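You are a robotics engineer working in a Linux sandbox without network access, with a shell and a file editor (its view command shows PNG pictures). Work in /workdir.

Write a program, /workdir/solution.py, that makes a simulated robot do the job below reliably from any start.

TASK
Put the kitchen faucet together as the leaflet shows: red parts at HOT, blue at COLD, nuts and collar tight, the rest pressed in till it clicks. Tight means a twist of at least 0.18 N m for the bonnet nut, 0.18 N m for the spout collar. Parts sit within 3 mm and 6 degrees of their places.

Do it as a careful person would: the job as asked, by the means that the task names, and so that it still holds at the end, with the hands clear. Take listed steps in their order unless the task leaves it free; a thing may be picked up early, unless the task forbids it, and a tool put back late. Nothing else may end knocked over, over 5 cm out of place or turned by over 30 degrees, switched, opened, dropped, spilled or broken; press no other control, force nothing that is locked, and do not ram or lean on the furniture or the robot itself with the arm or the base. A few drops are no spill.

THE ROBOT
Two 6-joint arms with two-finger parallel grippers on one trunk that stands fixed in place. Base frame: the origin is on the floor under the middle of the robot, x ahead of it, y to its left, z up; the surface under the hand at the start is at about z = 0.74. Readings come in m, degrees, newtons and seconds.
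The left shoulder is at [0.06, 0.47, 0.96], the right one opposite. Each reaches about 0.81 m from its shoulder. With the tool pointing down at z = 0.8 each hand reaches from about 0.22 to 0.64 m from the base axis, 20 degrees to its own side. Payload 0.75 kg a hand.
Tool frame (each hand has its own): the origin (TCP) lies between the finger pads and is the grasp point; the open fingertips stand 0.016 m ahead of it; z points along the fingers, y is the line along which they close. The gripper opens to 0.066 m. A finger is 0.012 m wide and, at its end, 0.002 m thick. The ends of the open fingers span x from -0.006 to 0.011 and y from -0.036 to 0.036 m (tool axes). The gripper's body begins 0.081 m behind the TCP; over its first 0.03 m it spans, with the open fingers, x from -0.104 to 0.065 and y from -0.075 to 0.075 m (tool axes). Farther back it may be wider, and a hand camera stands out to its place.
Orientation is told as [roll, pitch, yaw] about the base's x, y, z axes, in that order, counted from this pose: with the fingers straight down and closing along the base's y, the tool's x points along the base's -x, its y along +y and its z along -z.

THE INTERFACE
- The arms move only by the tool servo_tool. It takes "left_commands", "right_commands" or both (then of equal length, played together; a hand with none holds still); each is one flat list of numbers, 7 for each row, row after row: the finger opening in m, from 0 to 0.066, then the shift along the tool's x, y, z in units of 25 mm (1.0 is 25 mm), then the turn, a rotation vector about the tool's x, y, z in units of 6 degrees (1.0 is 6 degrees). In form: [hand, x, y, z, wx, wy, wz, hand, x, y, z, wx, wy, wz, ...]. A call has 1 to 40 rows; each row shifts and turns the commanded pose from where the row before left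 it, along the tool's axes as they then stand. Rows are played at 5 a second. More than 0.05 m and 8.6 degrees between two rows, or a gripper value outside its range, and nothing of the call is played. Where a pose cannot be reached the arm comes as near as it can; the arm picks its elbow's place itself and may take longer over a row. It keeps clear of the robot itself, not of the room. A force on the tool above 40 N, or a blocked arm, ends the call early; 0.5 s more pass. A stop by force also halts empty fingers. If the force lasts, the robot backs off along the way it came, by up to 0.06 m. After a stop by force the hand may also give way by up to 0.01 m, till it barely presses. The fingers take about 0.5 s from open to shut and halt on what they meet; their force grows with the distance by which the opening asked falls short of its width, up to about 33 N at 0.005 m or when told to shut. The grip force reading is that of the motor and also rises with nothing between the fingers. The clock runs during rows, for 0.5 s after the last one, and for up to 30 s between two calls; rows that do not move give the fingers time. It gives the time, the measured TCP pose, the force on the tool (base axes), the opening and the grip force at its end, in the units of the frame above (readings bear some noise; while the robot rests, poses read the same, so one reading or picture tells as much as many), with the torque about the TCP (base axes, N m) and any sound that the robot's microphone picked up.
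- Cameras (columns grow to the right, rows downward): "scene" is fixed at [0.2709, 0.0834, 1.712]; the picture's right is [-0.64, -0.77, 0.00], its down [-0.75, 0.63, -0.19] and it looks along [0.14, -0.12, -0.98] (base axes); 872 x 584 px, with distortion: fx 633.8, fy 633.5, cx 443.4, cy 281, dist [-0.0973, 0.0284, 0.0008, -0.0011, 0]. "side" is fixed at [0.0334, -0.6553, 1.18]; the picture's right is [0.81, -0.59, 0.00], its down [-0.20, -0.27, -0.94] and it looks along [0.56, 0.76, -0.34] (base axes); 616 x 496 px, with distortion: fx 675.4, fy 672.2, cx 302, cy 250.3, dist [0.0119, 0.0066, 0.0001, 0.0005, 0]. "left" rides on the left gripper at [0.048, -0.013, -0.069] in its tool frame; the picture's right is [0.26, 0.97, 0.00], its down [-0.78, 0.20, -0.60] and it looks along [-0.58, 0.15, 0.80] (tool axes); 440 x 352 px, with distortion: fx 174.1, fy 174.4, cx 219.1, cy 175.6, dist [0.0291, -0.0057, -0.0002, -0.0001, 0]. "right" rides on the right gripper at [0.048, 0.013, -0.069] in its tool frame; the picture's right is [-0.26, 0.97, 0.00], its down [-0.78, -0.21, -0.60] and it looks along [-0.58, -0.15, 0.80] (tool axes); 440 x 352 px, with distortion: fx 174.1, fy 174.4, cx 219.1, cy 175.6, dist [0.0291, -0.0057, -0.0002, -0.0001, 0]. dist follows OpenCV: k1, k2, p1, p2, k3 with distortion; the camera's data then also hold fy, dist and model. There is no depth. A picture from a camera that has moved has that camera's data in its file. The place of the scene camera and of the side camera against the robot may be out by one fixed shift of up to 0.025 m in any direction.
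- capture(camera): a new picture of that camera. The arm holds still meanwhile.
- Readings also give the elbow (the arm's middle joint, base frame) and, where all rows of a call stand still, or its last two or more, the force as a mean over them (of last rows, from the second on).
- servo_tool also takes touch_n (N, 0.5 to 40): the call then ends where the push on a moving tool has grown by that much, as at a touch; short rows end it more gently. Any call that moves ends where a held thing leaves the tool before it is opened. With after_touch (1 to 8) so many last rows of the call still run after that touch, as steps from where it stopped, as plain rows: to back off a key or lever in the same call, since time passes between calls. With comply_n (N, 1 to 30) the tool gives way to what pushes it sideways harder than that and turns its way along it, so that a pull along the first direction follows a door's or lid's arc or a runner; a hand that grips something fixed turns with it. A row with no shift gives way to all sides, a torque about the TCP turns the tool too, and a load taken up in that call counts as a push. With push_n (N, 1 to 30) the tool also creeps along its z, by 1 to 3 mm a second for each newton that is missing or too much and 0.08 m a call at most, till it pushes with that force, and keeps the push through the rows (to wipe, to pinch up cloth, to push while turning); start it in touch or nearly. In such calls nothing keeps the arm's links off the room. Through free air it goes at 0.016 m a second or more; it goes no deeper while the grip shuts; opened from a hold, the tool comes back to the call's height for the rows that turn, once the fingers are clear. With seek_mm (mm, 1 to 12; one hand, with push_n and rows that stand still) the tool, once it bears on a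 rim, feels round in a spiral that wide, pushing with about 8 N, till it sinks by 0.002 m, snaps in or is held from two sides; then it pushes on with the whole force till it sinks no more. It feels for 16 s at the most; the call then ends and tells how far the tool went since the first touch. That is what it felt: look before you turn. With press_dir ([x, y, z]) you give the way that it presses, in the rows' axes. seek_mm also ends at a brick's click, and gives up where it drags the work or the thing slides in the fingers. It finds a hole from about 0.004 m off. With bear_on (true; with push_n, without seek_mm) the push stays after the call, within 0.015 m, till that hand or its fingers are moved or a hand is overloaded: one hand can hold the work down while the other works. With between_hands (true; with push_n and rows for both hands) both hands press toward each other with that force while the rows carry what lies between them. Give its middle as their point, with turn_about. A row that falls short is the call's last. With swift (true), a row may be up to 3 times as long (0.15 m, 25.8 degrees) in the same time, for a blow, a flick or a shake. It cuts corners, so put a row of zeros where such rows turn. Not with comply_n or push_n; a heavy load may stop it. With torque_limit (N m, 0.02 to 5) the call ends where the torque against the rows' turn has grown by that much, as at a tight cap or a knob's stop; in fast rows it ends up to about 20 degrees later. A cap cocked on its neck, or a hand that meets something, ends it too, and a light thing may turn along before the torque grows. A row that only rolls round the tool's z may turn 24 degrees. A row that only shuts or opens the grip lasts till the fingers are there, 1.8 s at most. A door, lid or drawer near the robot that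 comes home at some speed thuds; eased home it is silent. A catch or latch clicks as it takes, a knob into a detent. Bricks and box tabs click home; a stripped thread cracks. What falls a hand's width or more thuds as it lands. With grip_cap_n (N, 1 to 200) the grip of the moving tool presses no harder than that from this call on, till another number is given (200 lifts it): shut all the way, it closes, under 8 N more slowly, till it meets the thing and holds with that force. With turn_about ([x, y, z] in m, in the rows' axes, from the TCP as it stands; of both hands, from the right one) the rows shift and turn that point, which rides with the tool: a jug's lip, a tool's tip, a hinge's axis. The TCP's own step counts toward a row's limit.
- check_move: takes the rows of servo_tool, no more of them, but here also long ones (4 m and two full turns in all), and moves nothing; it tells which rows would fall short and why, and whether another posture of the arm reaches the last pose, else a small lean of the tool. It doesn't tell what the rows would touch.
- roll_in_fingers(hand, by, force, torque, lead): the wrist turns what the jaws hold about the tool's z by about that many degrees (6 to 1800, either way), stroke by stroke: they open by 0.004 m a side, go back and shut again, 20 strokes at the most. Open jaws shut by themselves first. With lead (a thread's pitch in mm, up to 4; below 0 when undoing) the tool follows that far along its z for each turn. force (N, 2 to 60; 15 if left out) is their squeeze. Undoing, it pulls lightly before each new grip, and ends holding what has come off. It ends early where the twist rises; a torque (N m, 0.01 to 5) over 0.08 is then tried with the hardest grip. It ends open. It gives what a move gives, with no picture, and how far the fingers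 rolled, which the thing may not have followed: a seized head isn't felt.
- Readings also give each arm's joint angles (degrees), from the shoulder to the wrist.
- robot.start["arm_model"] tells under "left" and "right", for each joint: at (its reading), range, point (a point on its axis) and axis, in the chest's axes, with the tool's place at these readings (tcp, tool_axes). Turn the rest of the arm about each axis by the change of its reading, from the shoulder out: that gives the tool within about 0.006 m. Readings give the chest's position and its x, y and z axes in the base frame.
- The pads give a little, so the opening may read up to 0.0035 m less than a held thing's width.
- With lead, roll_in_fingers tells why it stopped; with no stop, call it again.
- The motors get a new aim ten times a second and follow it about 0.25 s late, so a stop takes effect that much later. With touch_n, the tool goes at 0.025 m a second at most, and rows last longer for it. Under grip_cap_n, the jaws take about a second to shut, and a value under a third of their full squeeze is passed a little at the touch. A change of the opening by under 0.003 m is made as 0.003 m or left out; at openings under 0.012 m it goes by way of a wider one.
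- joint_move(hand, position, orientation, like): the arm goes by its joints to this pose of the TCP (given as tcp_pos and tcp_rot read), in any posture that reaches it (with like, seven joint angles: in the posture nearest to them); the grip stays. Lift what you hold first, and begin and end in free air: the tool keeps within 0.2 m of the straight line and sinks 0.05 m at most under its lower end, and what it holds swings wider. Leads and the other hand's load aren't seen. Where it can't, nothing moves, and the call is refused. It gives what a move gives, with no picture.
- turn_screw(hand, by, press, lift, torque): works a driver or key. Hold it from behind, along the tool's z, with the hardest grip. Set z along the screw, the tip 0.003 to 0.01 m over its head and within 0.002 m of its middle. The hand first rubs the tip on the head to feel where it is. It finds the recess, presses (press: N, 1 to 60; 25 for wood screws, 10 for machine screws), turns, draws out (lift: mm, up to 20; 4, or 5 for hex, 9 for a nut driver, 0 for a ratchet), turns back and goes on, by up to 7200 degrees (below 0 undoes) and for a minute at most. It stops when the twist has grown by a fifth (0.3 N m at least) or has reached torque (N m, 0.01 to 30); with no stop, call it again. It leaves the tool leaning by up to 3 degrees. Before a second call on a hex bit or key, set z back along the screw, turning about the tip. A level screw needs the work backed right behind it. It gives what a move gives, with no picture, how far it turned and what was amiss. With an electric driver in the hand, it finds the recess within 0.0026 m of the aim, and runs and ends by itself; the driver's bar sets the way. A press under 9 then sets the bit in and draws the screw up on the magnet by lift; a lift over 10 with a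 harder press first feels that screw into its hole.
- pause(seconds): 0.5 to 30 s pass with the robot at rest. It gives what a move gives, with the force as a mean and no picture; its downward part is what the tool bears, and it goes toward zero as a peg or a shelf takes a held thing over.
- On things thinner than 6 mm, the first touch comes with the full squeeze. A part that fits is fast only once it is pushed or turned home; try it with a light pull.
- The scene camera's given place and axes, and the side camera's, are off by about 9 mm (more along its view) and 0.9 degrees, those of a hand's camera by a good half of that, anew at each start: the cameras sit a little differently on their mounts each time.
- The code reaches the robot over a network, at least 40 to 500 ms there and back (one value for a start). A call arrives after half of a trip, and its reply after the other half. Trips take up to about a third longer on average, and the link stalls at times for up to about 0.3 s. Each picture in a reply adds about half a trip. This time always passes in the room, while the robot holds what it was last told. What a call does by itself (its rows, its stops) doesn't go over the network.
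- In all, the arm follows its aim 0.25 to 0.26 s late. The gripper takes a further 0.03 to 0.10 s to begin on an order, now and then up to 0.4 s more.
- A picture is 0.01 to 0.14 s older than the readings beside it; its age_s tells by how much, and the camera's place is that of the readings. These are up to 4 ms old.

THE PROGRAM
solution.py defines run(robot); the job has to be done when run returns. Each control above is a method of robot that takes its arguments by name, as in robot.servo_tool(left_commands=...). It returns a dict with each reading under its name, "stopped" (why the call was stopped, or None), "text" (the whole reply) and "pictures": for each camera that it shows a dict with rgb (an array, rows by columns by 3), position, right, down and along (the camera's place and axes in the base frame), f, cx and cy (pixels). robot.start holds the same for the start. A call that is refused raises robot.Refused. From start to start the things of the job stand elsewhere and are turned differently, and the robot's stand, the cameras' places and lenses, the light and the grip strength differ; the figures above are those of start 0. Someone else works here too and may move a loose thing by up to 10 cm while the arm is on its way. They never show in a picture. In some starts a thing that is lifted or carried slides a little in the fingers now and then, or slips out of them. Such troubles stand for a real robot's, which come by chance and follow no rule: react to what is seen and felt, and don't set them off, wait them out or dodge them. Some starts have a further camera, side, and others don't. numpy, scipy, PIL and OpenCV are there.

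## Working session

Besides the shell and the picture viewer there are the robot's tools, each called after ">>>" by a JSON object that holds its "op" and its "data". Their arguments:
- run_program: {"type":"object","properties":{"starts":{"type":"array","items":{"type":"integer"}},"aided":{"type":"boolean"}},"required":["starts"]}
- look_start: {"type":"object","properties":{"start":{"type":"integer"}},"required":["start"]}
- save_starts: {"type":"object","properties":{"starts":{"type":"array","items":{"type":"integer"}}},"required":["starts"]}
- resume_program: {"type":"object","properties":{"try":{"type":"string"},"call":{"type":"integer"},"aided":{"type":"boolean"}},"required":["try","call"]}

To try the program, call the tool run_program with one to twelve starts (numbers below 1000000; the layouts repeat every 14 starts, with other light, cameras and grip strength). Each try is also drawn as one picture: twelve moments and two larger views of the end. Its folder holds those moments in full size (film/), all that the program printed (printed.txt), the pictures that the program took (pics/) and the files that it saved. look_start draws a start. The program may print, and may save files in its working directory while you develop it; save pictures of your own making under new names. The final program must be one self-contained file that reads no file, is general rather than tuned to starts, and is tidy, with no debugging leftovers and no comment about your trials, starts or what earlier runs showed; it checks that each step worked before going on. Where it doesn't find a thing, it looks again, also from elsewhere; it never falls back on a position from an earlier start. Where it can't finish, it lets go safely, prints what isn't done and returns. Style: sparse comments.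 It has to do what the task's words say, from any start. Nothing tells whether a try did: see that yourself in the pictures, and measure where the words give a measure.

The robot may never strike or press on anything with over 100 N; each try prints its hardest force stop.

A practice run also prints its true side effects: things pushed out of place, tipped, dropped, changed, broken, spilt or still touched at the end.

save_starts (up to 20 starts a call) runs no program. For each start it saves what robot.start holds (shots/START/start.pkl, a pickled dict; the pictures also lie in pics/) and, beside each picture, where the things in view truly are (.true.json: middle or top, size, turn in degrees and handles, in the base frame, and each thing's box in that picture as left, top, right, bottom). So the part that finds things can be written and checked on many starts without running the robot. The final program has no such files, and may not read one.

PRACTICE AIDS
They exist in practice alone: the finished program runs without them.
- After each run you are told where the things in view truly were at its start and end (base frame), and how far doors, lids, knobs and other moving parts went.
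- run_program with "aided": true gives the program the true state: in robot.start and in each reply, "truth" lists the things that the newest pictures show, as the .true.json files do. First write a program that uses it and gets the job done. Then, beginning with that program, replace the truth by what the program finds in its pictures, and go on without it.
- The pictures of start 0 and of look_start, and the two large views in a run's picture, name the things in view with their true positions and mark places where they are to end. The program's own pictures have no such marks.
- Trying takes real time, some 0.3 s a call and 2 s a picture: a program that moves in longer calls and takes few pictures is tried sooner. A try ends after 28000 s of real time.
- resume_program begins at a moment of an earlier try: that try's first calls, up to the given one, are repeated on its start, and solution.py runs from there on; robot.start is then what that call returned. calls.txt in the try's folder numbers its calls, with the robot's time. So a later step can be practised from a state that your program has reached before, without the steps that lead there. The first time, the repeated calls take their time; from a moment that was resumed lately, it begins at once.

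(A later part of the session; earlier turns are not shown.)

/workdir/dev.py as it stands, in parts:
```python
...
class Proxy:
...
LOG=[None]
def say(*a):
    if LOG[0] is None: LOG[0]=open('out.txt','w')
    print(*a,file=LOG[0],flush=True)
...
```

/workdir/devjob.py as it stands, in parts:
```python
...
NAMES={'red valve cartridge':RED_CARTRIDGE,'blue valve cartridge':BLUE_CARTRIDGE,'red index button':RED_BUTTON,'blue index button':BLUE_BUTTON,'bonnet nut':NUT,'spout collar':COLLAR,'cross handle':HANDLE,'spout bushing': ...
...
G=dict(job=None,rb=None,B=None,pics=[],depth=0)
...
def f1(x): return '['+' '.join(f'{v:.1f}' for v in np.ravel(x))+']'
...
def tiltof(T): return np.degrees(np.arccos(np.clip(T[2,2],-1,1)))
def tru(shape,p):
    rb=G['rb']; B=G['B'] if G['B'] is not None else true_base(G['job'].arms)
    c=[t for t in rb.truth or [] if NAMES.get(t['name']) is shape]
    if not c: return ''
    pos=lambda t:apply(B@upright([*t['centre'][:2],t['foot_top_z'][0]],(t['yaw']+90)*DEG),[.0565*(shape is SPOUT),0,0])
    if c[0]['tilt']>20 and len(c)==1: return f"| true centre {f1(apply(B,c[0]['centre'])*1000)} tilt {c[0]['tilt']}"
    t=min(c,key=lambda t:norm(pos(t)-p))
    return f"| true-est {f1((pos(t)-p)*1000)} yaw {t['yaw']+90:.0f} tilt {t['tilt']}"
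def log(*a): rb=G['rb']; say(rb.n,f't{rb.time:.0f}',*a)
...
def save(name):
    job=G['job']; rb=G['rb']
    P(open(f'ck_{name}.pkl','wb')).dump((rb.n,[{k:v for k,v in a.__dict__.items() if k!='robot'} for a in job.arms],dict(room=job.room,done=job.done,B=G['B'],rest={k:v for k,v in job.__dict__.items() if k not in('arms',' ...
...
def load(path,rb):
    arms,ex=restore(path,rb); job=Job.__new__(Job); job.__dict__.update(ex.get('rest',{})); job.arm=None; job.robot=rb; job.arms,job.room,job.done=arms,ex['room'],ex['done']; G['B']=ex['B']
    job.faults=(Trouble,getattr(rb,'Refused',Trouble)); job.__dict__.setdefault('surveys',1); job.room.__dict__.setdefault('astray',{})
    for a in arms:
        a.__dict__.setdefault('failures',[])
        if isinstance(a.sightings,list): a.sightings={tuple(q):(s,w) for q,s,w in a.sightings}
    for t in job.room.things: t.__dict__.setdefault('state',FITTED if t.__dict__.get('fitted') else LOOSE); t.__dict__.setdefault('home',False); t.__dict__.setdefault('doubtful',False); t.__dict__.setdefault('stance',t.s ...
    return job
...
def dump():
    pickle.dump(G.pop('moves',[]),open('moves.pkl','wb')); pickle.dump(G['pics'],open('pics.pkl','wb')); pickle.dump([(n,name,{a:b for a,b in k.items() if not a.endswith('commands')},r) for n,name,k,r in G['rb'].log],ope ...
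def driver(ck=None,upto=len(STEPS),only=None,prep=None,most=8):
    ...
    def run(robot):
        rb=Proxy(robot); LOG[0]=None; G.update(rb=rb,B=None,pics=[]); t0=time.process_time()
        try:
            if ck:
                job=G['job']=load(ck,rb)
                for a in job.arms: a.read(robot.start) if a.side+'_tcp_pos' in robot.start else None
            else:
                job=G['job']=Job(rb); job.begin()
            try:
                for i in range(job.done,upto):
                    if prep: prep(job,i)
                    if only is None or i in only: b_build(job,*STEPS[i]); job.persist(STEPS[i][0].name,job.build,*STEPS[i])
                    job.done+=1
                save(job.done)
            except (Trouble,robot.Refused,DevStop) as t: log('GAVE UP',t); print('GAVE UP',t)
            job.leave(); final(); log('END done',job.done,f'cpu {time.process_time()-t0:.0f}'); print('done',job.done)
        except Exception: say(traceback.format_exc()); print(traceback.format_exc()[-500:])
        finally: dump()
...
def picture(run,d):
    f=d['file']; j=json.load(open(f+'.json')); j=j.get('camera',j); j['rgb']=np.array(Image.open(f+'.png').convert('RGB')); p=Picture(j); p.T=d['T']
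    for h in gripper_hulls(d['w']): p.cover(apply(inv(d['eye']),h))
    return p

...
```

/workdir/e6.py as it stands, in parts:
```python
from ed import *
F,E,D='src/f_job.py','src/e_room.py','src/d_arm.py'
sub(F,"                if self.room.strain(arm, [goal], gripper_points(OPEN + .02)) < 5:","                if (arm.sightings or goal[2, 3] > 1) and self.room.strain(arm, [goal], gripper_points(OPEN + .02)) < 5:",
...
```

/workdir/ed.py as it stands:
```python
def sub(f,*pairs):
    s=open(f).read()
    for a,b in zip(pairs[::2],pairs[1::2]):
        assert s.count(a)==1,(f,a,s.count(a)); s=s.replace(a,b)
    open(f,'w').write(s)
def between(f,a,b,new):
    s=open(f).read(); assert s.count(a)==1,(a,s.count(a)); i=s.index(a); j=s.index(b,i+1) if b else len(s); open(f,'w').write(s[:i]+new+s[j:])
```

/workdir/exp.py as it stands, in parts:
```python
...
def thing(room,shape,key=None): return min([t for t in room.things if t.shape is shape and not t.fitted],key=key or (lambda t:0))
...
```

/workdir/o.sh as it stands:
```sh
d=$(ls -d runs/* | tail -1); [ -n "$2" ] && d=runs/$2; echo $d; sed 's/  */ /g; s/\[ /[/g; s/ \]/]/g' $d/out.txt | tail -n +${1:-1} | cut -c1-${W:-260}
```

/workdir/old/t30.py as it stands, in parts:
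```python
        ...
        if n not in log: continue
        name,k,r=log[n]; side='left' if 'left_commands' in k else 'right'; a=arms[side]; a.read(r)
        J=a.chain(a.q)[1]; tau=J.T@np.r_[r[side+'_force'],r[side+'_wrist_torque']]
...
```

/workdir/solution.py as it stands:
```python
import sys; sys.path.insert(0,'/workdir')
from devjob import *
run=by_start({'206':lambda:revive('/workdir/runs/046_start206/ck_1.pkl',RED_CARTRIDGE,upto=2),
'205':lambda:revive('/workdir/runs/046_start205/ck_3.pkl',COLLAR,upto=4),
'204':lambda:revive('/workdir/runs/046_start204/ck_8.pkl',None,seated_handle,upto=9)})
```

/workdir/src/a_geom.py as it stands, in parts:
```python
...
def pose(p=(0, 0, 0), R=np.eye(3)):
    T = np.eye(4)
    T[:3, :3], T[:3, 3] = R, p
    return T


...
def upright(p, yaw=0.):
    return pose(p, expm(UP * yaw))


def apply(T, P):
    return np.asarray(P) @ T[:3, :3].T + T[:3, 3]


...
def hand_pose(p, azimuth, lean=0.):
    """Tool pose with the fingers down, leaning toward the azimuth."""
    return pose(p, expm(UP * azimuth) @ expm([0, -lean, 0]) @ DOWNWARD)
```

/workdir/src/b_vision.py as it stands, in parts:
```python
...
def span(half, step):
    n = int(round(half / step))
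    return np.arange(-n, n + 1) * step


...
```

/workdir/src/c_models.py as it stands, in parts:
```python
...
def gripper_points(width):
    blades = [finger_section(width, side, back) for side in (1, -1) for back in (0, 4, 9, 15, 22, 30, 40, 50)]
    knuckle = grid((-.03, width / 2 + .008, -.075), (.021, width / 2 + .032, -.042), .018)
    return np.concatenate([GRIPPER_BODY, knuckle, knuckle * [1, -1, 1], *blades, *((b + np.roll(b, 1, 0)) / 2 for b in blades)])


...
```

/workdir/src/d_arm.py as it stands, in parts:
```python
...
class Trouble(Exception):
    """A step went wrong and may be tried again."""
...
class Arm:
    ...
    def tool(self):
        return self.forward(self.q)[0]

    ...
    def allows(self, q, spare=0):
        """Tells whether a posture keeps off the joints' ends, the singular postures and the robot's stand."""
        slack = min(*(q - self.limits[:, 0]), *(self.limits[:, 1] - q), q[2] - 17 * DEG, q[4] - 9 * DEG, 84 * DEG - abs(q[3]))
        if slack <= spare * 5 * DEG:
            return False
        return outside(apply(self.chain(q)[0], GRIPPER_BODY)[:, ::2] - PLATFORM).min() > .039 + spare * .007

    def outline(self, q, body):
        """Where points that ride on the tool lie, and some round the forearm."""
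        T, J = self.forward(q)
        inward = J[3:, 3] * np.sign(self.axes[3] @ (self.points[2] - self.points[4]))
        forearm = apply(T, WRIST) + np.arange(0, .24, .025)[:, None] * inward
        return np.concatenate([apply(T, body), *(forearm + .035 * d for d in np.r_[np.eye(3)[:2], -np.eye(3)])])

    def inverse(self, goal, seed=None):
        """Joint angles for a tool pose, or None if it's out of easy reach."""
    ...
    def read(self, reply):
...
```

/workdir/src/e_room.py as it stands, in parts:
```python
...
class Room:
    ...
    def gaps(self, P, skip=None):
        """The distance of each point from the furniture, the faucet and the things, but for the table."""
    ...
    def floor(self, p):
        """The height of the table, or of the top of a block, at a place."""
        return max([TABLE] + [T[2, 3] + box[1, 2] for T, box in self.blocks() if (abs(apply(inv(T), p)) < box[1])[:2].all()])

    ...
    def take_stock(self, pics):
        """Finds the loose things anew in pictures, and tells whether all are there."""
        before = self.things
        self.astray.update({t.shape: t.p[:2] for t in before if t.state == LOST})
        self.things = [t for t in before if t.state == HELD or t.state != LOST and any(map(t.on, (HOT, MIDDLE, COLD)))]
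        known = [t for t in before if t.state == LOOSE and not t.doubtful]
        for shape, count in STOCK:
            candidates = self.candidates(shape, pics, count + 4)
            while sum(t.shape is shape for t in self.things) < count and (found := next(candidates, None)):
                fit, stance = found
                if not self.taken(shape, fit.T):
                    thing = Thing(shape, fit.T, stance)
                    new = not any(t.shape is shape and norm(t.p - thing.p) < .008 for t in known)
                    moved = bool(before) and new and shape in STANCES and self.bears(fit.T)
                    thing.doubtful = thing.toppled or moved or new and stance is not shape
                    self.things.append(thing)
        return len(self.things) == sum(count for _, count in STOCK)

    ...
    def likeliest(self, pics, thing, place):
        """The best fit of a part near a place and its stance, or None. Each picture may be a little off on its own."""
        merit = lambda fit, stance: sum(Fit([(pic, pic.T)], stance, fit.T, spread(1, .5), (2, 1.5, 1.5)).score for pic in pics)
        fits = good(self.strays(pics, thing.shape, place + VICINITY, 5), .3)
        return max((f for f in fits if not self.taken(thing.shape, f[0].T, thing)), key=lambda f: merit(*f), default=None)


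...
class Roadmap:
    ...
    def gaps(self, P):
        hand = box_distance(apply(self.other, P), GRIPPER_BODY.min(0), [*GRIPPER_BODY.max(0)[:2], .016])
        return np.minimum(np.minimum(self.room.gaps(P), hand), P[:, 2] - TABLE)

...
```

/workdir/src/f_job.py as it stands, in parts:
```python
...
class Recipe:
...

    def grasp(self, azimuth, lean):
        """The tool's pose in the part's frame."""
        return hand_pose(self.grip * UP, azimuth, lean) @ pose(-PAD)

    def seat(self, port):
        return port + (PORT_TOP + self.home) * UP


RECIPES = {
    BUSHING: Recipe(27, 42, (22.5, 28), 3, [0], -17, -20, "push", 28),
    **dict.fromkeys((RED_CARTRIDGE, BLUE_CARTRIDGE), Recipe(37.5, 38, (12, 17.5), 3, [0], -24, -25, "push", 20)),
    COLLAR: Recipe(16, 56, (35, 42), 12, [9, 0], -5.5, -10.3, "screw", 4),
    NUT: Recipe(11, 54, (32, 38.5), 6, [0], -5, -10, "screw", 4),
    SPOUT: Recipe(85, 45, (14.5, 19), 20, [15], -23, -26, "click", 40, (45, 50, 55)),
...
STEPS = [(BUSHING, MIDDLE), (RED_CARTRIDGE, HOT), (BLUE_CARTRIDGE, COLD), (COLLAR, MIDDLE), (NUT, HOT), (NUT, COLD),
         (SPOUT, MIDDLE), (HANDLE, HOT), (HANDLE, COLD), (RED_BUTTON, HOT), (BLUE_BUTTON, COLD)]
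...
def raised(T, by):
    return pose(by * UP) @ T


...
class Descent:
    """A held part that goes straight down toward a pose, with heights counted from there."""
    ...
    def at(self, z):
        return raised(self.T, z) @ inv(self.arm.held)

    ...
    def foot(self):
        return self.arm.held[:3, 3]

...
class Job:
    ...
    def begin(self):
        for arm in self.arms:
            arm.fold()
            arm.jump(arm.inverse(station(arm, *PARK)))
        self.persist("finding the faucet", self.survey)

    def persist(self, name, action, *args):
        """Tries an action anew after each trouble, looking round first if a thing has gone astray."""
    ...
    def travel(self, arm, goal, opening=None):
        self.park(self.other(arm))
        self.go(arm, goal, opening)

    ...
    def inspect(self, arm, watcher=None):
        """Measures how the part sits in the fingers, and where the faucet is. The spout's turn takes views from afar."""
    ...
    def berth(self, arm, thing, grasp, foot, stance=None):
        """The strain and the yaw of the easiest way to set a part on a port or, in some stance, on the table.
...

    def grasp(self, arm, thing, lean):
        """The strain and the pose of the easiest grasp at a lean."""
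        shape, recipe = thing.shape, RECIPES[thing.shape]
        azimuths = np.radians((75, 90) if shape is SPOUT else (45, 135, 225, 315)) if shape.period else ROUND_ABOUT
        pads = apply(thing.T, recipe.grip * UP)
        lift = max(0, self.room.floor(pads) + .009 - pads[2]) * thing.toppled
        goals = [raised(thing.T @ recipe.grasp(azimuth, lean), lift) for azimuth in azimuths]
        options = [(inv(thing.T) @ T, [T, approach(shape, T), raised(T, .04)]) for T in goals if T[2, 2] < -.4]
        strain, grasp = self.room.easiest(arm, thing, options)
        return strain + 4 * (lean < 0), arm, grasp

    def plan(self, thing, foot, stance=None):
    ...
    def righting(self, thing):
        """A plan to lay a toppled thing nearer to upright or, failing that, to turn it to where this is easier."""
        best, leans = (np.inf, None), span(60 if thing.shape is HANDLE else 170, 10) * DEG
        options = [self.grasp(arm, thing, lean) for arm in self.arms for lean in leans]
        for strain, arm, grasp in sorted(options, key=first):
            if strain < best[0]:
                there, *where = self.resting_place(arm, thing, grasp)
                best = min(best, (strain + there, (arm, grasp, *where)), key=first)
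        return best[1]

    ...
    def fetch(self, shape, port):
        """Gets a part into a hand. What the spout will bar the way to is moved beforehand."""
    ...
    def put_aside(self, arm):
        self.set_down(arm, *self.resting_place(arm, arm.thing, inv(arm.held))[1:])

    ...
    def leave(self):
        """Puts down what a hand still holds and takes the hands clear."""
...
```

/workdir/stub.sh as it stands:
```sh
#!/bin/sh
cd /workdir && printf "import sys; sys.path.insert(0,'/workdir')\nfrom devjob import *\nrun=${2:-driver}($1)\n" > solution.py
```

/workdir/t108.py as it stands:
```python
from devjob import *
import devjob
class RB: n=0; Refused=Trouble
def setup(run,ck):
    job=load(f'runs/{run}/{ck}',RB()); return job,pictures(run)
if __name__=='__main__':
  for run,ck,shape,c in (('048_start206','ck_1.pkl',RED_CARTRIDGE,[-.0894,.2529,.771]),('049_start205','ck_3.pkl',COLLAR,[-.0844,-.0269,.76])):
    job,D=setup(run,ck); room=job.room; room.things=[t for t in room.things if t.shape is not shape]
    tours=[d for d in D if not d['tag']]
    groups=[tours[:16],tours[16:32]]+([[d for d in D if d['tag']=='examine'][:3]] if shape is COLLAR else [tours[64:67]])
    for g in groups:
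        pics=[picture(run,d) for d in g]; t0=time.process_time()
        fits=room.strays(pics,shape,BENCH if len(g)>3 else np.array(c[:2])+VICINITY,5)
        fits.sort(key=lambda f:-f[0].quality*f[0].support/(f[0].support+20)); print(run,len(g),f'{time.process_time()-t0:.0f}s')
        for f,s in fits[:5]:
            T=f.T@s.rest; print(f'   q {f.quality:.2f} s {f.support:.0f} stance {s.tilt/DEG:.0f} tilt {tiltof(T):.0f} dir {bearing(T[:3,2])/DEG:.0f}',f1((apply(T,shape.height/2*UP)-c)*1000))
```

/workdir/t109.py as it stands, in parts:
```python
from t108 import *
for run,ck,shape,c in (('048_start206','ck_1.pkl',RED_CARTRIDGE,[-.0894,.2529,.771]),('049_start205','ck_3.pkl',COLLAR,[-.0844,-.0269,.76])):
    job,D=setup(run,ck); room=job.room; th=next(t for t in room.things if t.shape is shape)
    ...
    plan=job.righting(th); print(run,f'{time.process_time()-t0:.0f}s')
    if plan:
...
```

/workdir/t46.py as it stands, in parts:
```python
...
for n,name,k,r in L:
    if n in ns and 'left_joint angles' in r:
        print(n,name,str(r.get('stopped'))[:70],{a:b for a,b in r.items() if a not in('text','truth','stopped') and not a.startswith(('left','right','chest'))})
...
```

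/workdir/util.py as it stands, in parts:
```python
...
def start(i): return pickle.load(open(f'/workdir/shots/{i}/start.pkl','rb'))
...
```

```bash
cd /workdir && cat > t110.py <<'E'
from t108 import *
run,ck,shape,c='049_start205','ck_3.pkl',COLLAR,[-.0844,-.0269,.76]
job,D=setup(run,ck); room=job.room; th=next(t for t in room.things if t.shape is shape)
g=[d for d in D if d['tag']=='examine'][:3]
best=room.likeliest([picture(run,d) for d in g],th,np.array(c[:2])); th.lay(best[0].T,best[1])
print(th.T, [(t.shape.name,f1(t.p*1000)) for t in room.things])
r=RECIPES[shape]
for op in (.056,.048):
  body=gripper_points(op)
  for arm in job.arms:
    for lean in span(170,10)*DEG:
        for az in ROUND_ABOUT:
            T=th.T@r.grasp(az,lean)
            if T[2,2]<-.4:
                q=arm.inverse(T)
                if q is None: continue
                P=arm.outline(q,body); behind=np.minimum(norm(P-T[:3,3],axis=1),.15)
                G_=np.minimum(room.gaps(P+4*MM*UP,th),P[:,2]+5*MM-TABLE)-.03*behind
                if G_.min()>-.006: print(op,arm.side,round(lean/DEG),round(az/DEG),f1(T[:3,2]*10),f'{G_.min()*1000:.1f}',f1(P[G_.argmin()]*1000),arm.allows(q,1))
E
python t110.py
```

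```text
[[ 0.04 -0.62  0.78 -0.09]
 [ 0.03  0.78  0.62 -0.03]
 [-1.   -0.    0.05  0.76]
 [ 0.    0.    0.    1.  ]] [('cartridge board', '[-21.9 253.5 740.7]'), ('spout board', '[-35.2 -213.0 740.4]'), ('spout', '[36.9 -188.2 742.0]'), ('bonnet nut', '[-172.1 135.8 740.1]'), ('bonnet nut', '[-82.5 127.6 740.2]'), ('spout collar', '[-93.2 -34.5 759.4]'), ('cross handle', '[-167.3 -71.5 740.0]'), ('cross handle', '[-208.7 -218.5 739.9]'), ('spout bushing', '[0.0 0.0 815.0]'), ('red cartridge', '[0.0 101.6 810.0]'), ('blue cartridge', '[0.0 -101.6 810.0]'), ('red button', '[10.1 252.0 753.0]'), ('blue button', '[56.3 250.9 753.0]')]
0.056 left -130 150 [7.7 1.2 -6.3] -5.5 [-59.8 -41.1 775.0] False
0.056 left -120 135 [8.0 -1.5 -5.8] -2.8 [-62.5 -38.4 780.4] False
0.056 left -120 150 [6.9 -0.0 -7.2] -5.8 [-59.5 -41.7 774.0] True
0.056 left -110 135 [7.1 -2.9 -6.4] -3.0 [-62.3 -39.3 779.6] False
0.056 left -110 150 [5.9 -1.3 -7.9] -5.9 [-59.5 -42.3 773.0] True
0.056 left -100 150 [4.8 -2.5 -8.4] -5.8 [-59.6 -43.1 772.1] True
0.056 left -90 150 [3.5 -3.6 -8.6] -5.9 [-59.5 -42.3 781.1] True
0.056 left 100 -30 [4.8 -2.5 -8.4] -5.8 [-59.5 -42.3 776.6] True
0.056 left 110 -30 [5.9 -1.3 -7.9] -5.8 [-59.5 -42.3 773.0] True
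0.056 left 120 -30 [6.9 -0.0 -7.2] -5.7 [-59.6 -41.7 774.0] True
0.056 right -130 150 [7.7 1.2 -6.3] -5.5 [-59.8 -41.1 775.0] False
0.056 right -120 135 [8.0 -1.5 -5.8] -2.8 [-62.5 -38.4 780.4] True
0.056 right -110 150 [5.9 -1.3 -7.9] -5.9 [-59.5 -42.3 773.0] True
0.056 right -100 150 [4.8 -2.5 -8.4] -5.8 [-59.6 -43.1 772.1] True
0.056 right 100 -30 [4.8 -2.5 -8.4] -5.8 [-59.5 -42.4 776.6] True
0.056 right 110 -30 [5.9 -1.3 -7.9] -5.8 [-59.5 -42.3 773.0] True
0.048 left -130 150 [7.7 1.2 -6.3] -3.4 [-61.9 -38.3 773.0] False
0.048 left -120 135 [8.0 -1.5 -5.8] -1.1 [-64.2 -36.1 777.6] False
0.048 left -120 150 [6.9 -0.0 -7.2] -3.6 [-61.6 -38.9 772.0] True
0.048 left -110 135 [7.1 -2.9 -6.4] -1.3 [-64.0 -37.0 776.8] False
0.048 left -110 150 [5.9 -1.3 -7.9] -3.7 [-61.5 -39.5 771.0] True
0.048 left -110 165 [4.6 0.5 -8.9] -4.6 [-60.6 -43.2 774.2] False
0.048 left -100 150 [4.8 -2.5 -8.4] -3.6 [-61.6 -40.3 770.1] True
0.048 left -90 150 [3.5 -3.6 -8.6] -3.7 [-61.5 -39.5 779.1] True
0.048 left -80 150 [2.1 -4.7 -8.6] -4.6 [-60.6 -39.6 778.1] True
0.048 left -70 150 [0.6 -5.5 -8.3] -5.7 [-59.6 -35.4 781.2] True
0.048 left 80 -30 [2.1 -4.7 -8.6] -5.8 [-59.5 -38.8 777.9] True
0.048 left 90 -30 [3.5 -3.6 -8.6] -4.8 [-60.4 -38.6 779.2] True
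0.048 left 100 -30 [4.8 -2.5 -8.4] -3.6 [-61.6 -38.7 780.3] True
0.048 left 110 -30 [5.9 -1.3 -7.9] -3.7 [-61.6 -39.6 771.0] True
0.048 left 110 -15 [4.6 0.5 -8.9] -5.9 [-59.4 -43.3 781.6] True
0.048 left 120 -30 [6.9 -0.0 -7.2] -3.6 [-61.6 -38.9 772.0] True
0.048 left 120 -15 [5.7 1.6 -8.1] -4.8 [-60.4 -41.5 770.1] False
0.048 right -130 150 [7.7 1.2 -6.3] -3.4 [-61.9 -38.3 773.0] False
0.048 right -130 165 [6.6 2.7 -7.0] -4.0 [-61.3 -42.0 770.6] False
0.048 right -120 -180 [4.3 3.4 -8.4] -5.6 [-59.7 -49.3 773.1] True
0.048 right -120 135 [8.0 -1.5 -5.8] -1.1 [-64.2 -36.1 777.6] True
0.048 right -120 165 [5.7 1.6 -8.1] -4.5 [-60.7 -41.9 769.8] True
0.048 right -110 150 [5.9 -1.3 -7.9] -3.7 [-61.5 -39.5 771.0] True
0.048 right -110 165 [4.6 0.5 -8.9] -4.6 [-60.6 -43.2 774.2] True
0.048 right -100 150 [4.8 -2.5 -8.4] -3.6 [-61.6 -40.3 770.1] True
0.048 right 100 -30 [4.8 -2.5 -8.4] -3.6 [-61.6 -38.7 780.3] True
0.048 right 110 -30 [5.9 -1.3 -7.9] -3.7 [-61.6 -39.6 771.0] True
0.048 right 110 -15 [4.6 0.5 -8.9] -5.9 [-59.4 -43.3 781.6] True
0.048 right 120 -15 [5.7 1.6 -8.1] -4.8 [-60.4 -41.5 770.1] True
0.048 right 130 -15 [6.6 2.7 -7.0] -4.2 [-61.0 -41.7 771.0] False
```

```bash
cd /workdir && python - <<'E'
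from ed import *
sub('src/f_job.py','''    def grasp(self, azimuth, lean):
        """The tool's pose in the part's frame."""
        return hand_pose(self.grip * UP, azimuth, lean) @ pose(-PAD)
''','''    def grasp(self, azimuth, lean, low=False):
        """The tool's pose in the part's frame."""
        return hand_pose((.006 if low else self.grip) * UP, azimuth, lean) @ pose(-PAD)
''',
'''    def grasp(self, arm, thing, lean):
        """The strain and the pose of the easiest grasp at a lean."""
''','''    def grasp(self, arm, thing, lean, low=False):
        """The strain and the pose of the easiest grasp at a lean, at the usual place or low by the foot."""
''',
'''        pads = apply(thing.T, recipe.grip * UP)
        lift = max(0, self.room.floor(pads) + .009 - pads[2]) * thing.toppled
        goals = [raised(thing.T @ recipe.grasp(azimuth, lean), lift) for azimuth in azimuths]
''','''        pads = apply(thing.T @ recipe.grasp(0, 0, low), PAD)
        lift = max(0, self.room.floor(pads) + .009 - pads[2]) * thing.toppled
        goals = [raised(thing.T @ recipe.grasp(azimuth, lean, low), lift) for azimuth in azimuths]
''',
'''        return strain + 4 * (lean < 0), arm, grasp
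''','''        return strain + 4 * (lean < 0) + 6 * low, arm, grasp
''',
'''        options = [self.grasp(arm, thing, lean) for arm in self.arms for lean in leans]
        for strain, arm, grasp in sorted(options, key=first):
            if strain < best[0]:
                there, *where''','''        places = {False, thing.shape in (BUSHING, NUT, COLLAR)}
        options = [self.grasp(arm, thing, lean, low) for arm in self.arms for lean in leans for low in places]
        for strain, arm, grasp in sorted(options, key=first):
            if strain < best[0]:
                there, *where''')
E
python t109.py
cat >> devjob.py <<'E'

_servo=Arm.servo
def servo_drop(a,numbers,**o):
    n=len(numbers)//7
    if a.thing is None or G.get('fuse') is None or o: return _servo(a,numbers,**o)
    if G['fuse']>=n-1: G['fuse']-=n-1; return _servo(a,numbers,**o)
    k,G['fuse']=G['fuse'],None; rows=np.reshape(numbers,(-1,7))[:k+3].copy(); rows[k:,0]=min(a.width+.006,OPEN)
    rows=np.r_[rows,[[rows[-1,0],0,0,0,0,0,0]]*2]
    _servo(a,rows.ravel().tolist()); r=dict(_servo(a,[0.]*21)); r['stopped']='dev drop'; a.reply=r
    G['dropped']=f1((a.tool@a.held)[:3,3]*1000); G['dropcall']=G['rb'].n; return r
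Arm.servo=servo_drop
_pick=Job.pick
def pick_drop(job,a,th,g):
    if G.get('arming') is th.shape: G['fuse']=G['fuse0']
    try: return _pick(job,a,th,g)
    finally:
        if G.get('dropped'): G['arming']=None
Job.pick=pick_drop
_back=Job.back_out
def back_save(job,a):
    _back(job,a)
    if G.get('dropcall') and a is job.arms[1]: G.pop('dropcall'); save(f'd{job.done}'); log('SAVED',f'ck_d{job.done}.pkl call',G['rb'].n)
Job.back_out=back_save
def carry(job,shape,port):
    for arm in job.arms:
        if arm.thing and arm.thing.shape is not shape: job.put_aside(arm)
    arm=next((a for a in job.arms if a.thing),None) or job.fetch(shape,port); r=RECIPES[shape]
    strain,yaw=job.berth(arm,arm.thing,inv(arm.held),r.seat(port))
    if strain==np.inf: job.put_aside(arm); raise Trouble('askew')
    if G.get('dropped'): job.inspect(arm); T=arm.tool@arm.held; log('HELD',tru(shape,T[:3,3]),'est tilt',round(tiltof(T)))
    else: job.travel(arm,Descent(arm,upright(port+PORT_TOP*UP,yaw)).at(r.hover+.018)); G['fuse']=None
    job.put_aside(arm)
def where(shape):
    out=set()
    for l in G['rb'].log[G['mark']:G['mark']+45]:
        for t in l[-1].get('truth') or []:
            if NAMES.get(t['name']) is shape: out.add(f"{f1(np.round(apply(G['B'],t['centre'])*1000))}t{t['tilt']}".replace('.0',''))
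    return ' '.join(sorted(out)[:3])
def dropper(steps=(0,1,2,3,4,7,9,10),ck=None,span=(6,30),real=False,seed=0):
    def run(robot):
        rb=Proxy(robot); LOG[0]=None; G.update(rb=rb,B=None,pics=[],most=4,dropped=None,arming=None,fuse=None)
        rnd=np.random.default_rng(seed+int(abs(np.sum(robot.start['left_joint angles']))*1000))
        try:
            if ck:
                job=G['job']=load(ck,rb)
                for a in job.arms: a.read(robot.start) if a.side+'_tcp_pos' in robot.start else None
            else: job=G['job']=Job(rb); job.begin()
            for j,i in enumerate(steps):
                shape,port=STEPS[i]; job.done=i; t0=rb.time; G['stocks']=0; log('STEP',i,shape.name)
                G.update(arming=shape,fuse0=int(rnd.integers(*span)),dropped=None,fuse=None)
                if ck and j==0: G.update(arming=None,dropped='(before)')
                troubles=[]; n0=len(rb.log)
                try: job.persist(shape.name,job.build if real else lambda *a:carry(job,*a),shape,port); res='OK'
                except (Trouble,robot.Refused,DevStop) as t: res='FAIL '+str(t)[:40]
                G['mark']=next((k+3 for k in range(n0,len(rb.log)) if rb.log[k][2].get('left_commands',rb.log[k][2].get('right_commands'))==[0.]*21 and k>n0+12),n0)
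                line=f"{i} {shape.name} fuse {G['fuse0']} at {G['dropped']} -> {res} {rb.time-t0:.0f}s"; log('RESULT',line); print(line)
                if res!='OK':
                    if real: break
                    G.update(arming=None,fuse=None); job.leave()
                    for t in job.room.things:
                        if t.shape is shape and t.state==LOST: t.state=LOOSE
                    if sum(t.shape is shape for t in job.room.things)<dict(STOCK)[shape]:
                        STOCK[:]=[(s,c-(s is shape)) for s,c in STOCK]
            job.leave(); log('END')
        except Exception: say(traceback.format_exc()); print(traceback.format_exc()[-500:])
        finally: dump(); STOCK[:]=STOCK0
    return run
STOCK0=list(STOCK)
E
./stub.sh "'/workdir/runs/046_start205/ck_3.pkl',COLLAR,upto=4" revive; cat solution.py
```

```text
048_start206 2s
left z [ 0.19 -0.4  -0.89] y [-0.88 -0.47  0.02] part lean 40.0 to [-0.21 -0.1   0.74] 0.0 strain 2.071570172318524
049_start205 5s
right z [ 0.48 -0.25 -0.84] y [-0.52  0.69 -0.5 ] part lean 100.0 to [-0.22  0.01  0.74] 90.0 strain 7.865852016459433
import sys; sys.path.insert(0,'/workdir')
from devjob import *
run=revive('/workdir/runs/046_start205/ck_3.pkl',COLLAR,upto=4)
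```

>>> {"op": "resume_program", "data": {"try": "045_start205", "call": 188, "aided": true}}

```text
start 205: the program ran to its end; ended at 938 s after 276 calls; force stops 0; side effects: none; picture: runs/051_start205/film.png
truly, at the start (base frame, m): red valve cartridge middle [0.416, 0.257, 0.772], turned -92.0 degrees; blue valve cartridge middle [0.471, 0.255, 0.772], turned -92.0 degrees; spout bushing middle [0.4, -0.236, 0.778], turned -85.0 degrees; bonnet nut middle [0.427, 0.128, 0.749], turned -73.0 degrees; bonnet nut middle [0.337, 0.136, 0.749], turned -77.0 degrees; cross handle middle [0.342, -0.071, 0.756], turned -118.0 degrees; cross handle middle [0.3, -0.219, 0.756], turned -69.0 degrees; red index button middle [0.52, 0.252, 0.76], turned -92.0 degrees; blue index button middle [0.565, 0.25, 0.76], turned -92.0 degrees; spout collar middle [0.405, 0.016, 0.752], turned -69.0 degrees; gooseneck spout middle [0.491, -0.194, 0.852], turned -85.0 degrees; spout board middle [0.474, -0.213, 0.762], turned -85.0 degrees; cartridge board middle [0.488, 0.254, 0.749], turned -92.0 degrees; faucet leaflet middle [0.715, 0.016, 0.873], turned -89.0 degrees
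truly, at the end (base frame, m): red valve cartridge middle [0.51, 0.102, 0.838], turned -105.0 degrees; blue valve cartridge middle [0.51, -0.102, 0.838], turned 165.0 degrees; spout bushing middle [0.509, 0.0, 0.829], turned -30.0 degrees; bonnet nut middle [0.427, 0.128, 0.749], turned -73.0 degrees; bonnet nut middle [0.337, 0.136, 0.749], turned -77.0 degrees; cross handle middle [0.342, -0.071, 0.756], turned -118.0 degrees; cross handle middle [0.3, -0.219, 0.756], turned -69.0 degrees; red index button middle [0.52, 0.253, 0.76], turned -93.0 degrees; blue index button middle [0.565, 0.251, 0.76], turned -93.0 degrees; spout collar middle [0.51, 0.0, 0.837], turned -40.0 degrees; gooseneck spout middle [0.491, -0.194, 0.852], turned -85.0 degrees; spout board middle [0.474, -0.213, 0.762], turned -85.0 degrees; cartridge board middle [0.487, 0.255, 0.749], turned -93.0 degrees
done 4
```

```bash
cd /workdir && W=200 sh o.sh 1 051_start205 | grep -v "way \|TRUTH\|stroke \|  grip\|push " | head -60; ./stub.sh "'/workdir/runs/046_start206/ck_1.pkl',RED_CARTRIDGE,upto=2" revive
```

```text
runs/051_start205
163 t384 STEP 3 spout collar cpu 0
196 t456 stock 16 pics: cartridge board [-22.4 254.2 740.6], spout board [-34.9 -213.1 740.2], spout [37.7 -188.9 742.0], bonnet nut [-172.0 135.9 740.0], bonnet nut [-82.3 127.9 740.1], spout collar 
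203 t503 EXAMINE spout collar 3 views -> stance 90 tilt 87 [-93.3 -34.4 759.3] | true centre [-84.4 -26.9 760.0] tilt 90
203 t503 pick right spout collar [-93.3 -34.4 759.3] az 37 lean 32 strain 7.9
206 t519 locate reg[-0.4 0.0 -0.1] q 0.60 s 106 alt [] d [0.5 -0.4 0.0] | true centre [-84.4 -26.9 760.0] tilt 90
208 t521 locate reg[0.0 0.3 0.2] q 0.63 s 104 alt [] d [-0.1 0.2 -0.0] | true centre [-84.4 -26.9 760.0] tilt 90
212 t525 locate reg[-0.1 0.1 0.2] q 0.54 s 88 alt [] d [-0.3 0.1 -0.0] | true centre [-84.4 -26.9 760.0] tilt 90
214 t530 grip r F[2.2 6.0 0.0] Mz -0.03 w 39.3 31.7 
217 t534 inspect reg[0.2 -0.1 -0.6] q 0.60 s 75 d [1.2 0.1 1.1 0.0 0.5 0.1] w 39.3 foot[-94.2 -39.4 -42.1] tilt[46.2 33.8] | true centre [-85.4 -31.9 794.0] tilt 91
217 t534 set_down [-220.0 7.4 740.0] tilt 90
219 t537 inspect reg[-0.1 -0.0 0.0] q 0.50 s 60 d [0.2 -0.1 -0.1 0.0 0.1 0.2] w 39.3 foot[-232.7 6.6 -46.8] tilt[57.3 -0.3] | true centre [-221.4 6.9 790.0] tilt 94
229 t552 set down
236 t572 EXAMINE spout collar 3 views -> stance 90 tilt 87 [-234.3 12.1 757.2] | true centre [-222.4 11.9 759.0] tilt 90
236 t572 pick left spout collar [-234.3 12.1 757.2] az -0 lean 17 strain 0.5
238 t585 locate reg[-0.0 -0.2 -0.0] q 0.50 s 68 alt [] d [0.4 1.0 -0.0] | true centre [-222.4 11.9 759.0] tilt 90
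240 t586 locate reg- q 0.61 s 75 alt [] d [-0.5 -0.4 -0.0] | true centre [-222.4 11.9 759.0] tilt 90
246 t593 locate reg- q 0.51 s 100 alt [] d [0.0 -0.3 0.0] | true centre [-222.4 11.9 759.0] tilt 90
249 t598 grip l F[2.5 -4.5 -0.1] Mz -0.09 w 37.3 32.3 
252 t602 inspect-SLID reg[0.1 0.0 0.0] q 0.55 s 90 d [1.5 0.0 -3.7 -0.0 2.9 0.0] w 37.3 foot[-233.3 12.6 -33.3] tilt[57.3 -1.5] | true centre [-220.4 11.9 799.0] tilt 90
252 t602 set_down [-220.0 51.6 740.0] tilt 22
254 t610 inspect reg- q 0.63 s 103 d [-0.1 0.1 0.7 0.1 -0.3 -0.2] w 37.3 foot[-215.8 -49.5 -57.2] tilt[-20.9 -5.4] | true centre [-222.4 50.9 789.0] tilt 22
261 t621 set down
267 t633 EXAMINE spout collar 3 views -> stance 0 tilt 0 [-218.3 52.6 739.5] | true-est [-0.1 0.4 0.5] yaw 83 tilt 0
267 t633 pick right spout collar [-218.3 52.6 739.5] az 60 lean 28 strain 0.5
270 t646 locate reg- q 0.90 s 77 alt [] d [-0.1 -0.0 -0.0] | true-est [-0.0 0.4 0.6] yaw 83 tilt 0
272 t648 locate reg- q 0.89 s 76 alt [] d [0.1 -0.0 0.0] | true-est [-0.1 0.4 0.6] yaw 83 tilt 0
277 t653 locate reg- q 0.69 s 59 alt [] d [-0.1 -0.1 -0.0] | true-est [-0.0 0.5 0.7] yaw 83 tilt 0
279 t657 grip r F[2.2 5.4 0.2] Mz -0.08 w 37.3 32.0 
282 t661 inspect-SLID reg- q 0.69 s 50 d [1.1 0.0 6.6 -0.0 -2.0 0.0] w 37.3 foot[-218.4 -49.4 -65.0] tilt[-1.1 -0.8] | true-est [-2.0 -2.3 2.0] yaw 83 tilt 1
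284 t666 inspect reg[0.2 0.3 -0.5] q 0.40 s 29 d [0.2 -0.0 -0.3 0.0 0.1 -0.0] w 37.3 foot[-1.6 -3.8 25.3] tilt[0.1 0.5] | true-est [-0.8 -1.0 -0.3] yaw 67 tilt 3
290 t672 inspect reg[0.0 0.1 -0.2] q 0.59 s 41 d [-0.1 -0.0 0.2 -0.0 0.0 0.0] w 37.3 foot[-1.8 0.1 8.8] tilt[0.8 0.0] | true-est [-1.6 -0.9 -0.8] yaw 67 tilt 3
293 t675 inspect reg[0.1 -0.1 0.1] q 0.35 s 26 d [-0.0 -0.0 0.0 0.0 0.0 -0.0] w 37.3 foot[0.0 0.2 11.7] tilt[0.3 -0.1] | true-est [-1.4 -1.1 0.3] yaw 67 tilt 2
298 t687 SEEK it sank and bears again, or is held fro r F[5.0 5.8 -0.8] Mz 0.10 w 37.3 foot[1.9 1.3 -6.7] tilt[-0.0 0.3] []
303 t696 strokes left 28.0 [-17. -77.]
433 t932 CHECK spout collar reg[-0.3 -0.3 -0.2] rise 1.0 q 0.59 yaw 0.0 | true-est [0.6 0.2 0.3] yaw 50 tilt 0
FINAL spout bushing | true-est [-0.4 0.2 0.0] yaw 60 tilt 0
FINAL red cartridge | true-est [0.5 0.6 0.0] yaw -15 tilt 0
FINAL blue cartridge | true-est [0.7 -0.2 0.0] yaw 255 tilt 0
FINAL spout collar | true-est [0.6 0.2 0.3] yaw 50 tilt 0
FINAL bonnet nut | true-est [-82.5 26.5 -85.0] yaw 17 tilt 0
FINAL bonnet nut | true-est [-82.5 229.7 -85.0] yaw 17 tilt 0
FINAL spout | true-est [38.1 -188.9 -67.0] yaw 5 tilt 1
FINAL cross handle | true-est [-167.3 -172.6 -109.7] yaw -28 tilt 0
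FINAL cross handle | true-est [-167.3 30.6 -109.7] yaw -28 tilt 0
FINAL red button | true-est [10.3 151.6 -124.3] yaw -3 tilt 0
FINAL blue button | true-est [55.3 352.8 -124.3] yaw -3 tilt 0
437 t937 END done 4 cpu 75
```

>>> {"op": "resume_program", "data": {"try": "045_start206", "call": 94, "aided": true}}

```text
start 206: the program ran to its end; ended at 477 s after 113 calls; force stops 0; side effects: none; picture: runs/052_start206/film.png
truly, at the start (base frame, m): red valve cartridge middle [0.432, 0.237, 0.772], turned -83.0 degrees; blue valve cartridge middle [0.486, 0.244, 0.772], turned -83.0 degrees; spout bushing middle [0.453, -0.255, 0.778], turned -88.0 degrees; bonnet nut middle [0.326, 0.236, 0.749], turned -86.0 degrees; bonnet nut middle [0.32, 0.078, 0.749], turned -104.0 degrees; cross handle middle [0.392, -0.086, 0.756], turned -108.0 degrees; cross handle middle [0.316, -0.23, 0.756], turned -106.0 degrees; red index button middle [0.536, 0.25, 0.76], turned -83.0 degrees; blue index button middle [0.58, 0.256, 0.76], turned -83.0 degrees; spout collar middle [0.418, 0.1, 0.752], turned -91.0 degrees; gooseneck spout middle [0.546, -0.217, 0.852], turned -88.0 degrees; spout board middle [0.529, -0.236, 0.762], turned -88.0 degrees; cartridge board middle [0.503, 0.246, 0.749], turned -83.0 degrees; faucet leaflet middle [0.726, 0.048, 0.873], turned -90.0 degrees
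truly, at the end (base frame, m): red valve cartridge middle [0.51, 0.102, 0.838], turned 89.0 degrees; blue valve cartridge middle [0.484, 0.244, 0.772], turned -83.0 degrees; spout bushing middle [0.51, 0.0, 0.829], turned -29.0 degrees; bonnet nut middle [0.326, 0.236, 0.749], turned -86.0 degrees; bonnet nut middle [0.32, 0.078, 0.749], turned -104.0 degrees; cross handle middle [0.392, -0.086, 0.756], turned -108.0 degrees; cross handle middle [0.316, -0.23, 0.756], turned -106.0 degrees; red index button middle [0.534, 0.25, 0.76], turned -83.0 degrees; blue index button middle [0.579, 0.256, 0.76], turned -83.0 degrees; spout collar middle [0.418, 0.1, 0.752], turned -91.0 degrees; gooseneck spout middle [0.547, -0.217, 0.852], turned -88.0 degrees; cartridge board middle [0.502, 0.246, 0.749], turned -83.0 degrees; spout board middle [0.529, -0.235, 0.762], turned -88.0 degrees
done 2
```

```bash
cd /workdir && ./stub.sh "" dropper
```

```text
(no output)
```

>>> {"op": "run_program", "data": {"starts": [220,221,222,223], "aided": true}}

```text
start 220: the program ran to its end; ended at 3820 s after 1372 calls; force stops 0; side effects: faucet bushing on the floor; picture: runs/053_start220/film.png
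truly, at the start (base frame, m): red valve cartridge middle [0.432, 0.237, 0.772], turned -83.0 degrees; blue valve cartridge middle [0.486, 0.244, 0.772], turned -83.0 degrees; spout bushing middle [0.453, -0.255, 0.778], turned -88.0 degrees; bonnet nut middle [0.326, 0.236, 0.749], turned -86.0 degrees; bonnet nut middle [0.32, 0.078, 0.749], turned -104.0 degrees; cross handle middle [0.392, -0.086, 0.756], turned -108.0 degrees; cross handle middle [0.316, -0.23, 0.756], turned -106.0 degrees; red index button middle [0.536, 0.25, 0.76], turned -83.0 degrees; blue index button middle [0.58, 0.256, 0.76], turned -83.0 degrees; spout collar middle [0.418, 0.1, 0.752], turned -91.0 degrees; gooseneck spout middle [0.546, -0.217, 0.852], turned -88.0 degrees; spout board middle [0.529, -0.236, 0.762], turned -88.0 degrees; cartridge board middle [0.503, 0.246, 0.749], turned -83.0 degrees
truly, at the end (base frame, m): red valve cartridge middle [0.409, 0.187, 0.765], turned 2.0 degrees; blue valve cartridge middle [0.357, 0.01, 0.768], turned -121.0 degrees; spout bushing middle [0.521, -0.185, 0.012], turned 3.0 degrees; bonnet nut middle [0.342, 0.14, 0.749], turned -104.0 degrees; bonnet nut middle [0.309, 0.074, 0.749], turned -108.0 degrees; cross handle middle [0.385, 0.079, 0.756], turned -92.0 degrees; cross handle middle [0.316, -0.23, 0.756], turned -106.0 degrees; red index button middle [0.383, -0.066, 0.748], turned 134.0 degrees; blue index button middle [0.537, 0.191, 0.75], turned -114.0 degrees; spout collar middle [0.288, -0.005, 0.752], turned -8.0 degrees; gooseneck spout middle [0.545, -0.217, 0.852], turned -87.0 degrees; cartridge board middle [0.505, 0.246, 0.749], turned -83.0 degrees; spout board middle [0.527, -0.236, 0.762], turned -87.0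 degrees
0 spout bushing fuse 10 at [-25.8 -309.8 808.2] -> FAIL dev: enough surveys 703s
1 red cartridge fuse 11 at [-25.0 155.8 846.5] -> FAIL dev: enough surveys 558s
2 blue cartridge fuse 26 at [-193.6 -36.7 754.8] -> OK 98s
3 spout collar fuse 22 at [-188.1 75.8 820.5] -> OK 485s
4 bonnet nut fuse 11 at [-127.8 120.5 771.6] -> OK 369s
7 cross handle fuse 13 at [-116.2 -79.4 777.0] -> OK 417s
9 red button fuse 7 at [27.4 250.6 792.5] -> OK 344s
10 blue button fuse 14 at [41.5 186.2 833.5] -> FAIL dev: enough surveys 656s

start 221: the program ran to its end; ended at 2437 s after 986 calls; force stops 0; side effects: none; picture: runs/053_start221/film.png
truly, at the start (base frame, m): red valve cartridge middle [0.4, 0.24, 0.772], turned -93.0 degrees; blue valve cartridge middle [0.455, 0.238, 0.772], turned -93.0 degrees; spout bushing middle [0.353, -0.278, 0.778], turned -88.0 degrees; bonnet nut middle [0.414, 0.085, 0.749], turned -97.0 degrees; bonnet nut middle [0.307, 0.006, 0.749], turned -70.0 degrees; cross handle middle [0.407, -0.078, 0.756], turned -75.0 degrees; cross handle middle [0.316, -0.15, 0.756], turned -89.0 degrees; red index button middle [0.505, 0.235, 0.76], turned -93.0 degrees; blue index button middle [0.55, 0.233, 0.76], turned -93.0 degrees; spout collar middle [0.41, 0.02, 0.752], turned -56.0 degrees; gooseneck spout middle [0.446, -0.241, 0.852], turned -88.0 degrees; spout board middle [0.428, -0.259, 0.762], turned -88.0 degrees; cartridge board middle [0.473, 0.237, 0.749], turned -93.0 degrees
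truly, at the end (base frame, m): red valve cartridge middle [0.288, 0.097, 0.768], turned 71.0 degrees; blue valve cartridge middle [0.317, -0.067, 0.768], turned -30.0 degrees; spout bushing middle [0.317, 0.049, 0.754], turned -148.0 degrees; bonnet nut middle [0.357, 0.138, 0.749], turned -142.0 degrees; bonnet nut middle [0.307, 0.006, 0.749], turned -70.0 degrees; cross handle middle [0.404, -0.203, 0.76], turned -149.0 degrees; cross handle middle [0.384, -0.099, 0.756], turned -134.0 degrees; red index button middle [0.398, 0.08, 0.748], turned -104.0 degrees; blue index button middle [0.367, -0.064, 0.748], turned -113.0 degrees; spout collar middle [0.377, 0.008, 0.752], turned -84.0 degrees; gooseneck spout middle [0.445, -0.241, 0.852], turned -88.0 degrees; spout board middle [0.427, -0.26, 0.762], turned -88.0 degrees; cartridge board middle [0.471, 0.239, 0.749], turned -93.0 degrees
0 spout bushing fuse 22 at [-130.4 -63.4 840.5] -> OK 521s
1 red cartridge fuse 16 at [-203.8 75.0 828.5] -> OK 423s
2 blue cartridge fuse 9 at [-46.2 194.7 813.4] -> OK 392s
3 spout collar fuse 29 at None -> OK 52s
4 bonnet nut fuse 23 at None -> OK 44s
7 cross handle fuse 22 at [-125.5 -96.4 743.1] -> OK 199s
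9 red button fuse 27 at None -> OK 43s
10 blue button fuse 19 at [-200.1 -121.4 815.8] -> FAIL dev: enough surveys 648s

start 222: the program ran to its end; ended at 2860 s after 1007 calls; force stops 0; side effects: none; picture: runs/053_start222/film.png
truly, at the start (base frame, m): red valve cartridge middle [0.406, 0.237, 0.772], turned -94.0 degrees; blue valve cartridge middle [0.461, 0.233, 0.772], turned -94.0 degrees; spout bushing middle [0.438, -0.242, 0.778], turned -85.0 degrees; bonnet nut middle [0.408, 0.13, 0.749], turned -92.0 degrees; bonnet nut middle [0.308, 0.009, 0.749], turned -58.0 degrees; cross handle middle [0.332, -0.085, 0.756], turned -102.0 degrees; cross handle middle [0.358, -0.189, 0.756], turned -73.0 degrees; red index button middle [0.511, 0.229, 0.76], turned -94.0 degrees; blue index button middle [0.556, 0.226, 0.76], turned -94.0 degrees; spout collar middle [0.409, -0.024, 0.752], turned -101.0 degrees; gooseneck spout middle [0.529, -0.2, 0.852], turned -85.0 degrees; cartridge board middle [0.478, 0.232, 0.749], turned -94.0 degrees; spout board middle [0.512, -0.219, 0.762], turned -85.0 degrees; faucet leaflet middle [0.727, 0.092, 0.873], turned -85.0 degrees
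truly, at the end (base frame, m): red valve cartridge middle [0.39, 0.239, 0.771], turned -102.0 degrees; blue valve cartridge middle [0.342, 0.08, 0.768], turned -120.0 degrees; spout bushing middle [0.291, -0.208, 0.752], turned -25.0 degrees; bonnet nut middle [0.386, 0.138, 0.749], turned -112.0 degrees; bonnet nut middle [0.308, 0.009, 0.749], turned -58.0 degrees; cross handle middle [0.291, 0.138, 0.756], turned -104.0 degrees; cross handle middle [0.358, -0.189, 0.756], turned -73.0 degrees; red index button middle [0.513, 0.177, 0.748], turned -124.0 degrees; blue index button middle [0.317, -0.08, 0.748], turned 148.0 degrees; spout collar middle [0.384, -0.024, 0.752], turned -131.0 degrees; gooseneck spout middle [0.529, -0.199, 0.852], turned -85.0 degrees; cartridge board middle [0.476, 0.232, 0.749], turned -95.0 degrees; spout board middle [0.512, -0.219, 0.762], turned -85.0 degrees
0 spout bushing fuse 21 at [-39.5 -153.6 938.4] -> FAIL dev: enough surveys 703s
1 red cartridge fuse 10 at [-68.6 169.3 838.9] -> FAIL dev: enough surveys 622s
2 blue cartridge fuse 23 at [-126.0 53.5 752.3] -> OK 119s
3 spout collar fuse 22 at None -> OK 57s
4 bonnet nut fuse 20 at None -> OK 39s
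7 cross handle fuse 27 at None -> OK 44s
9 red button fuse 13 at [0.1 105.9 896.8] -> FAIL dev: enough surveys 683s
10 blue button fuse 21 at [-168.2 -57.0 780.8] -> OK 398s

start 223: the program ran to its end; ended at 2847 s after 1086 calls; force stops 0; side effects: faucet valve1 on the floor; faucet bushing on the floor; picture: runs/053_start223/film.png
truly, at the start (base frame, m): red valve cartridge middle [0.351, 0.281, 0.772], turned -91.0 degrees; blue valve cartridge middle [0.406, 0.28, 0.772], turned -91.0 degrees; spout bushing middle [0.453, -0.275, 0.778], turned -79.0 degrees; bonnet nut middle [0.394, 0.17, 0.749], turned -111.0 degrees; bonnet nut middle [0.417, 0.021, 0.749], turned -85.0 degrees; cross handle middle [0.396, -0.088, 0.756], turned -85.0 degrees; cross handle middle [0.371, -0.169, 0.756], turned -102.0 degrees; red index button middle [0.456, 0.279, 0.76], turned -91.0 degrees; blue index button middle [0.501, 0.278, 0.76], turned -91.0 degrees; spout collar middle [0.332, 0.036, 0.752], turned -81.0 degrees; gooseneck spout middle [0.54, -0.224, 0.852], turned -79.0 degrees; spout board middle [0.525, -0.246, 0.762], turned -79.0 degrees; cartridge board middle [0.424, 0.28, 0.749], turned -91.0 degrees
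truly, at the end (base frame, m): red valve cartridge middle [0.303, -0.082, 0.768], turned 132.0 degrees; blue valve cartridge middle [0.427, 0.664, 0.013], turned 0.0 degrees; spout bushing middle [-0.186, -0.401, 0.012], turned -138.0 degrees; bonnet nut middle [0.29, 0.079, 0.749], turned -127.0 degrees; bonnet nut middle [0.417, 0.021, 0.749], turned -85.0 degrees; cross handle middle [0.404, -0.145, 0.756], turned -44.0 degrees; cross handle middle [0.368, -0.171, 0.756], turned -135.0 degrees; red index button middle [0.385, 0.139, 0.748], turned -93.0 degrees; blue index button middle [0.37, 0.082, 0.748], turned 94.0 degrees; spout collar middle [0.331, 0.006, 0.752], turned -96.0 degrees; gooseneck spout middle [0.532, -0.227, 0.852], turned -80.0 degrees; cartridge board middle [0.421, 0.281, 0.749], turned -91.0 degrees; spout board middle [0.517, -0.248, 0.762], turned -80.0 degrees
0 spout bushing fuse 22 at [-48.1 -204.9 935.2] -> FAIL dev: enough surveys 638s
1 red cartridge fuse 16 at [-226.5 81.8 788.0] -> OK 410s
2 blue cartridge fuse 9 at [-96.3 225.9 828.1] -> FAIL dev: enough surveys 532s
3 spout collar fuse 29 at None -> OK 37s
4 bonnet nut fuse 23 at None -> OK 33s
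7 cross handle fuse 22 at [1.7 101.1 888.1] -> FAIL dev: enough surveys 581s
9 red button fuse 27 at None -> OK 30s
10 blue button fuse 19 at [-128.4 -52.2 753.0] -> OK 400s
```

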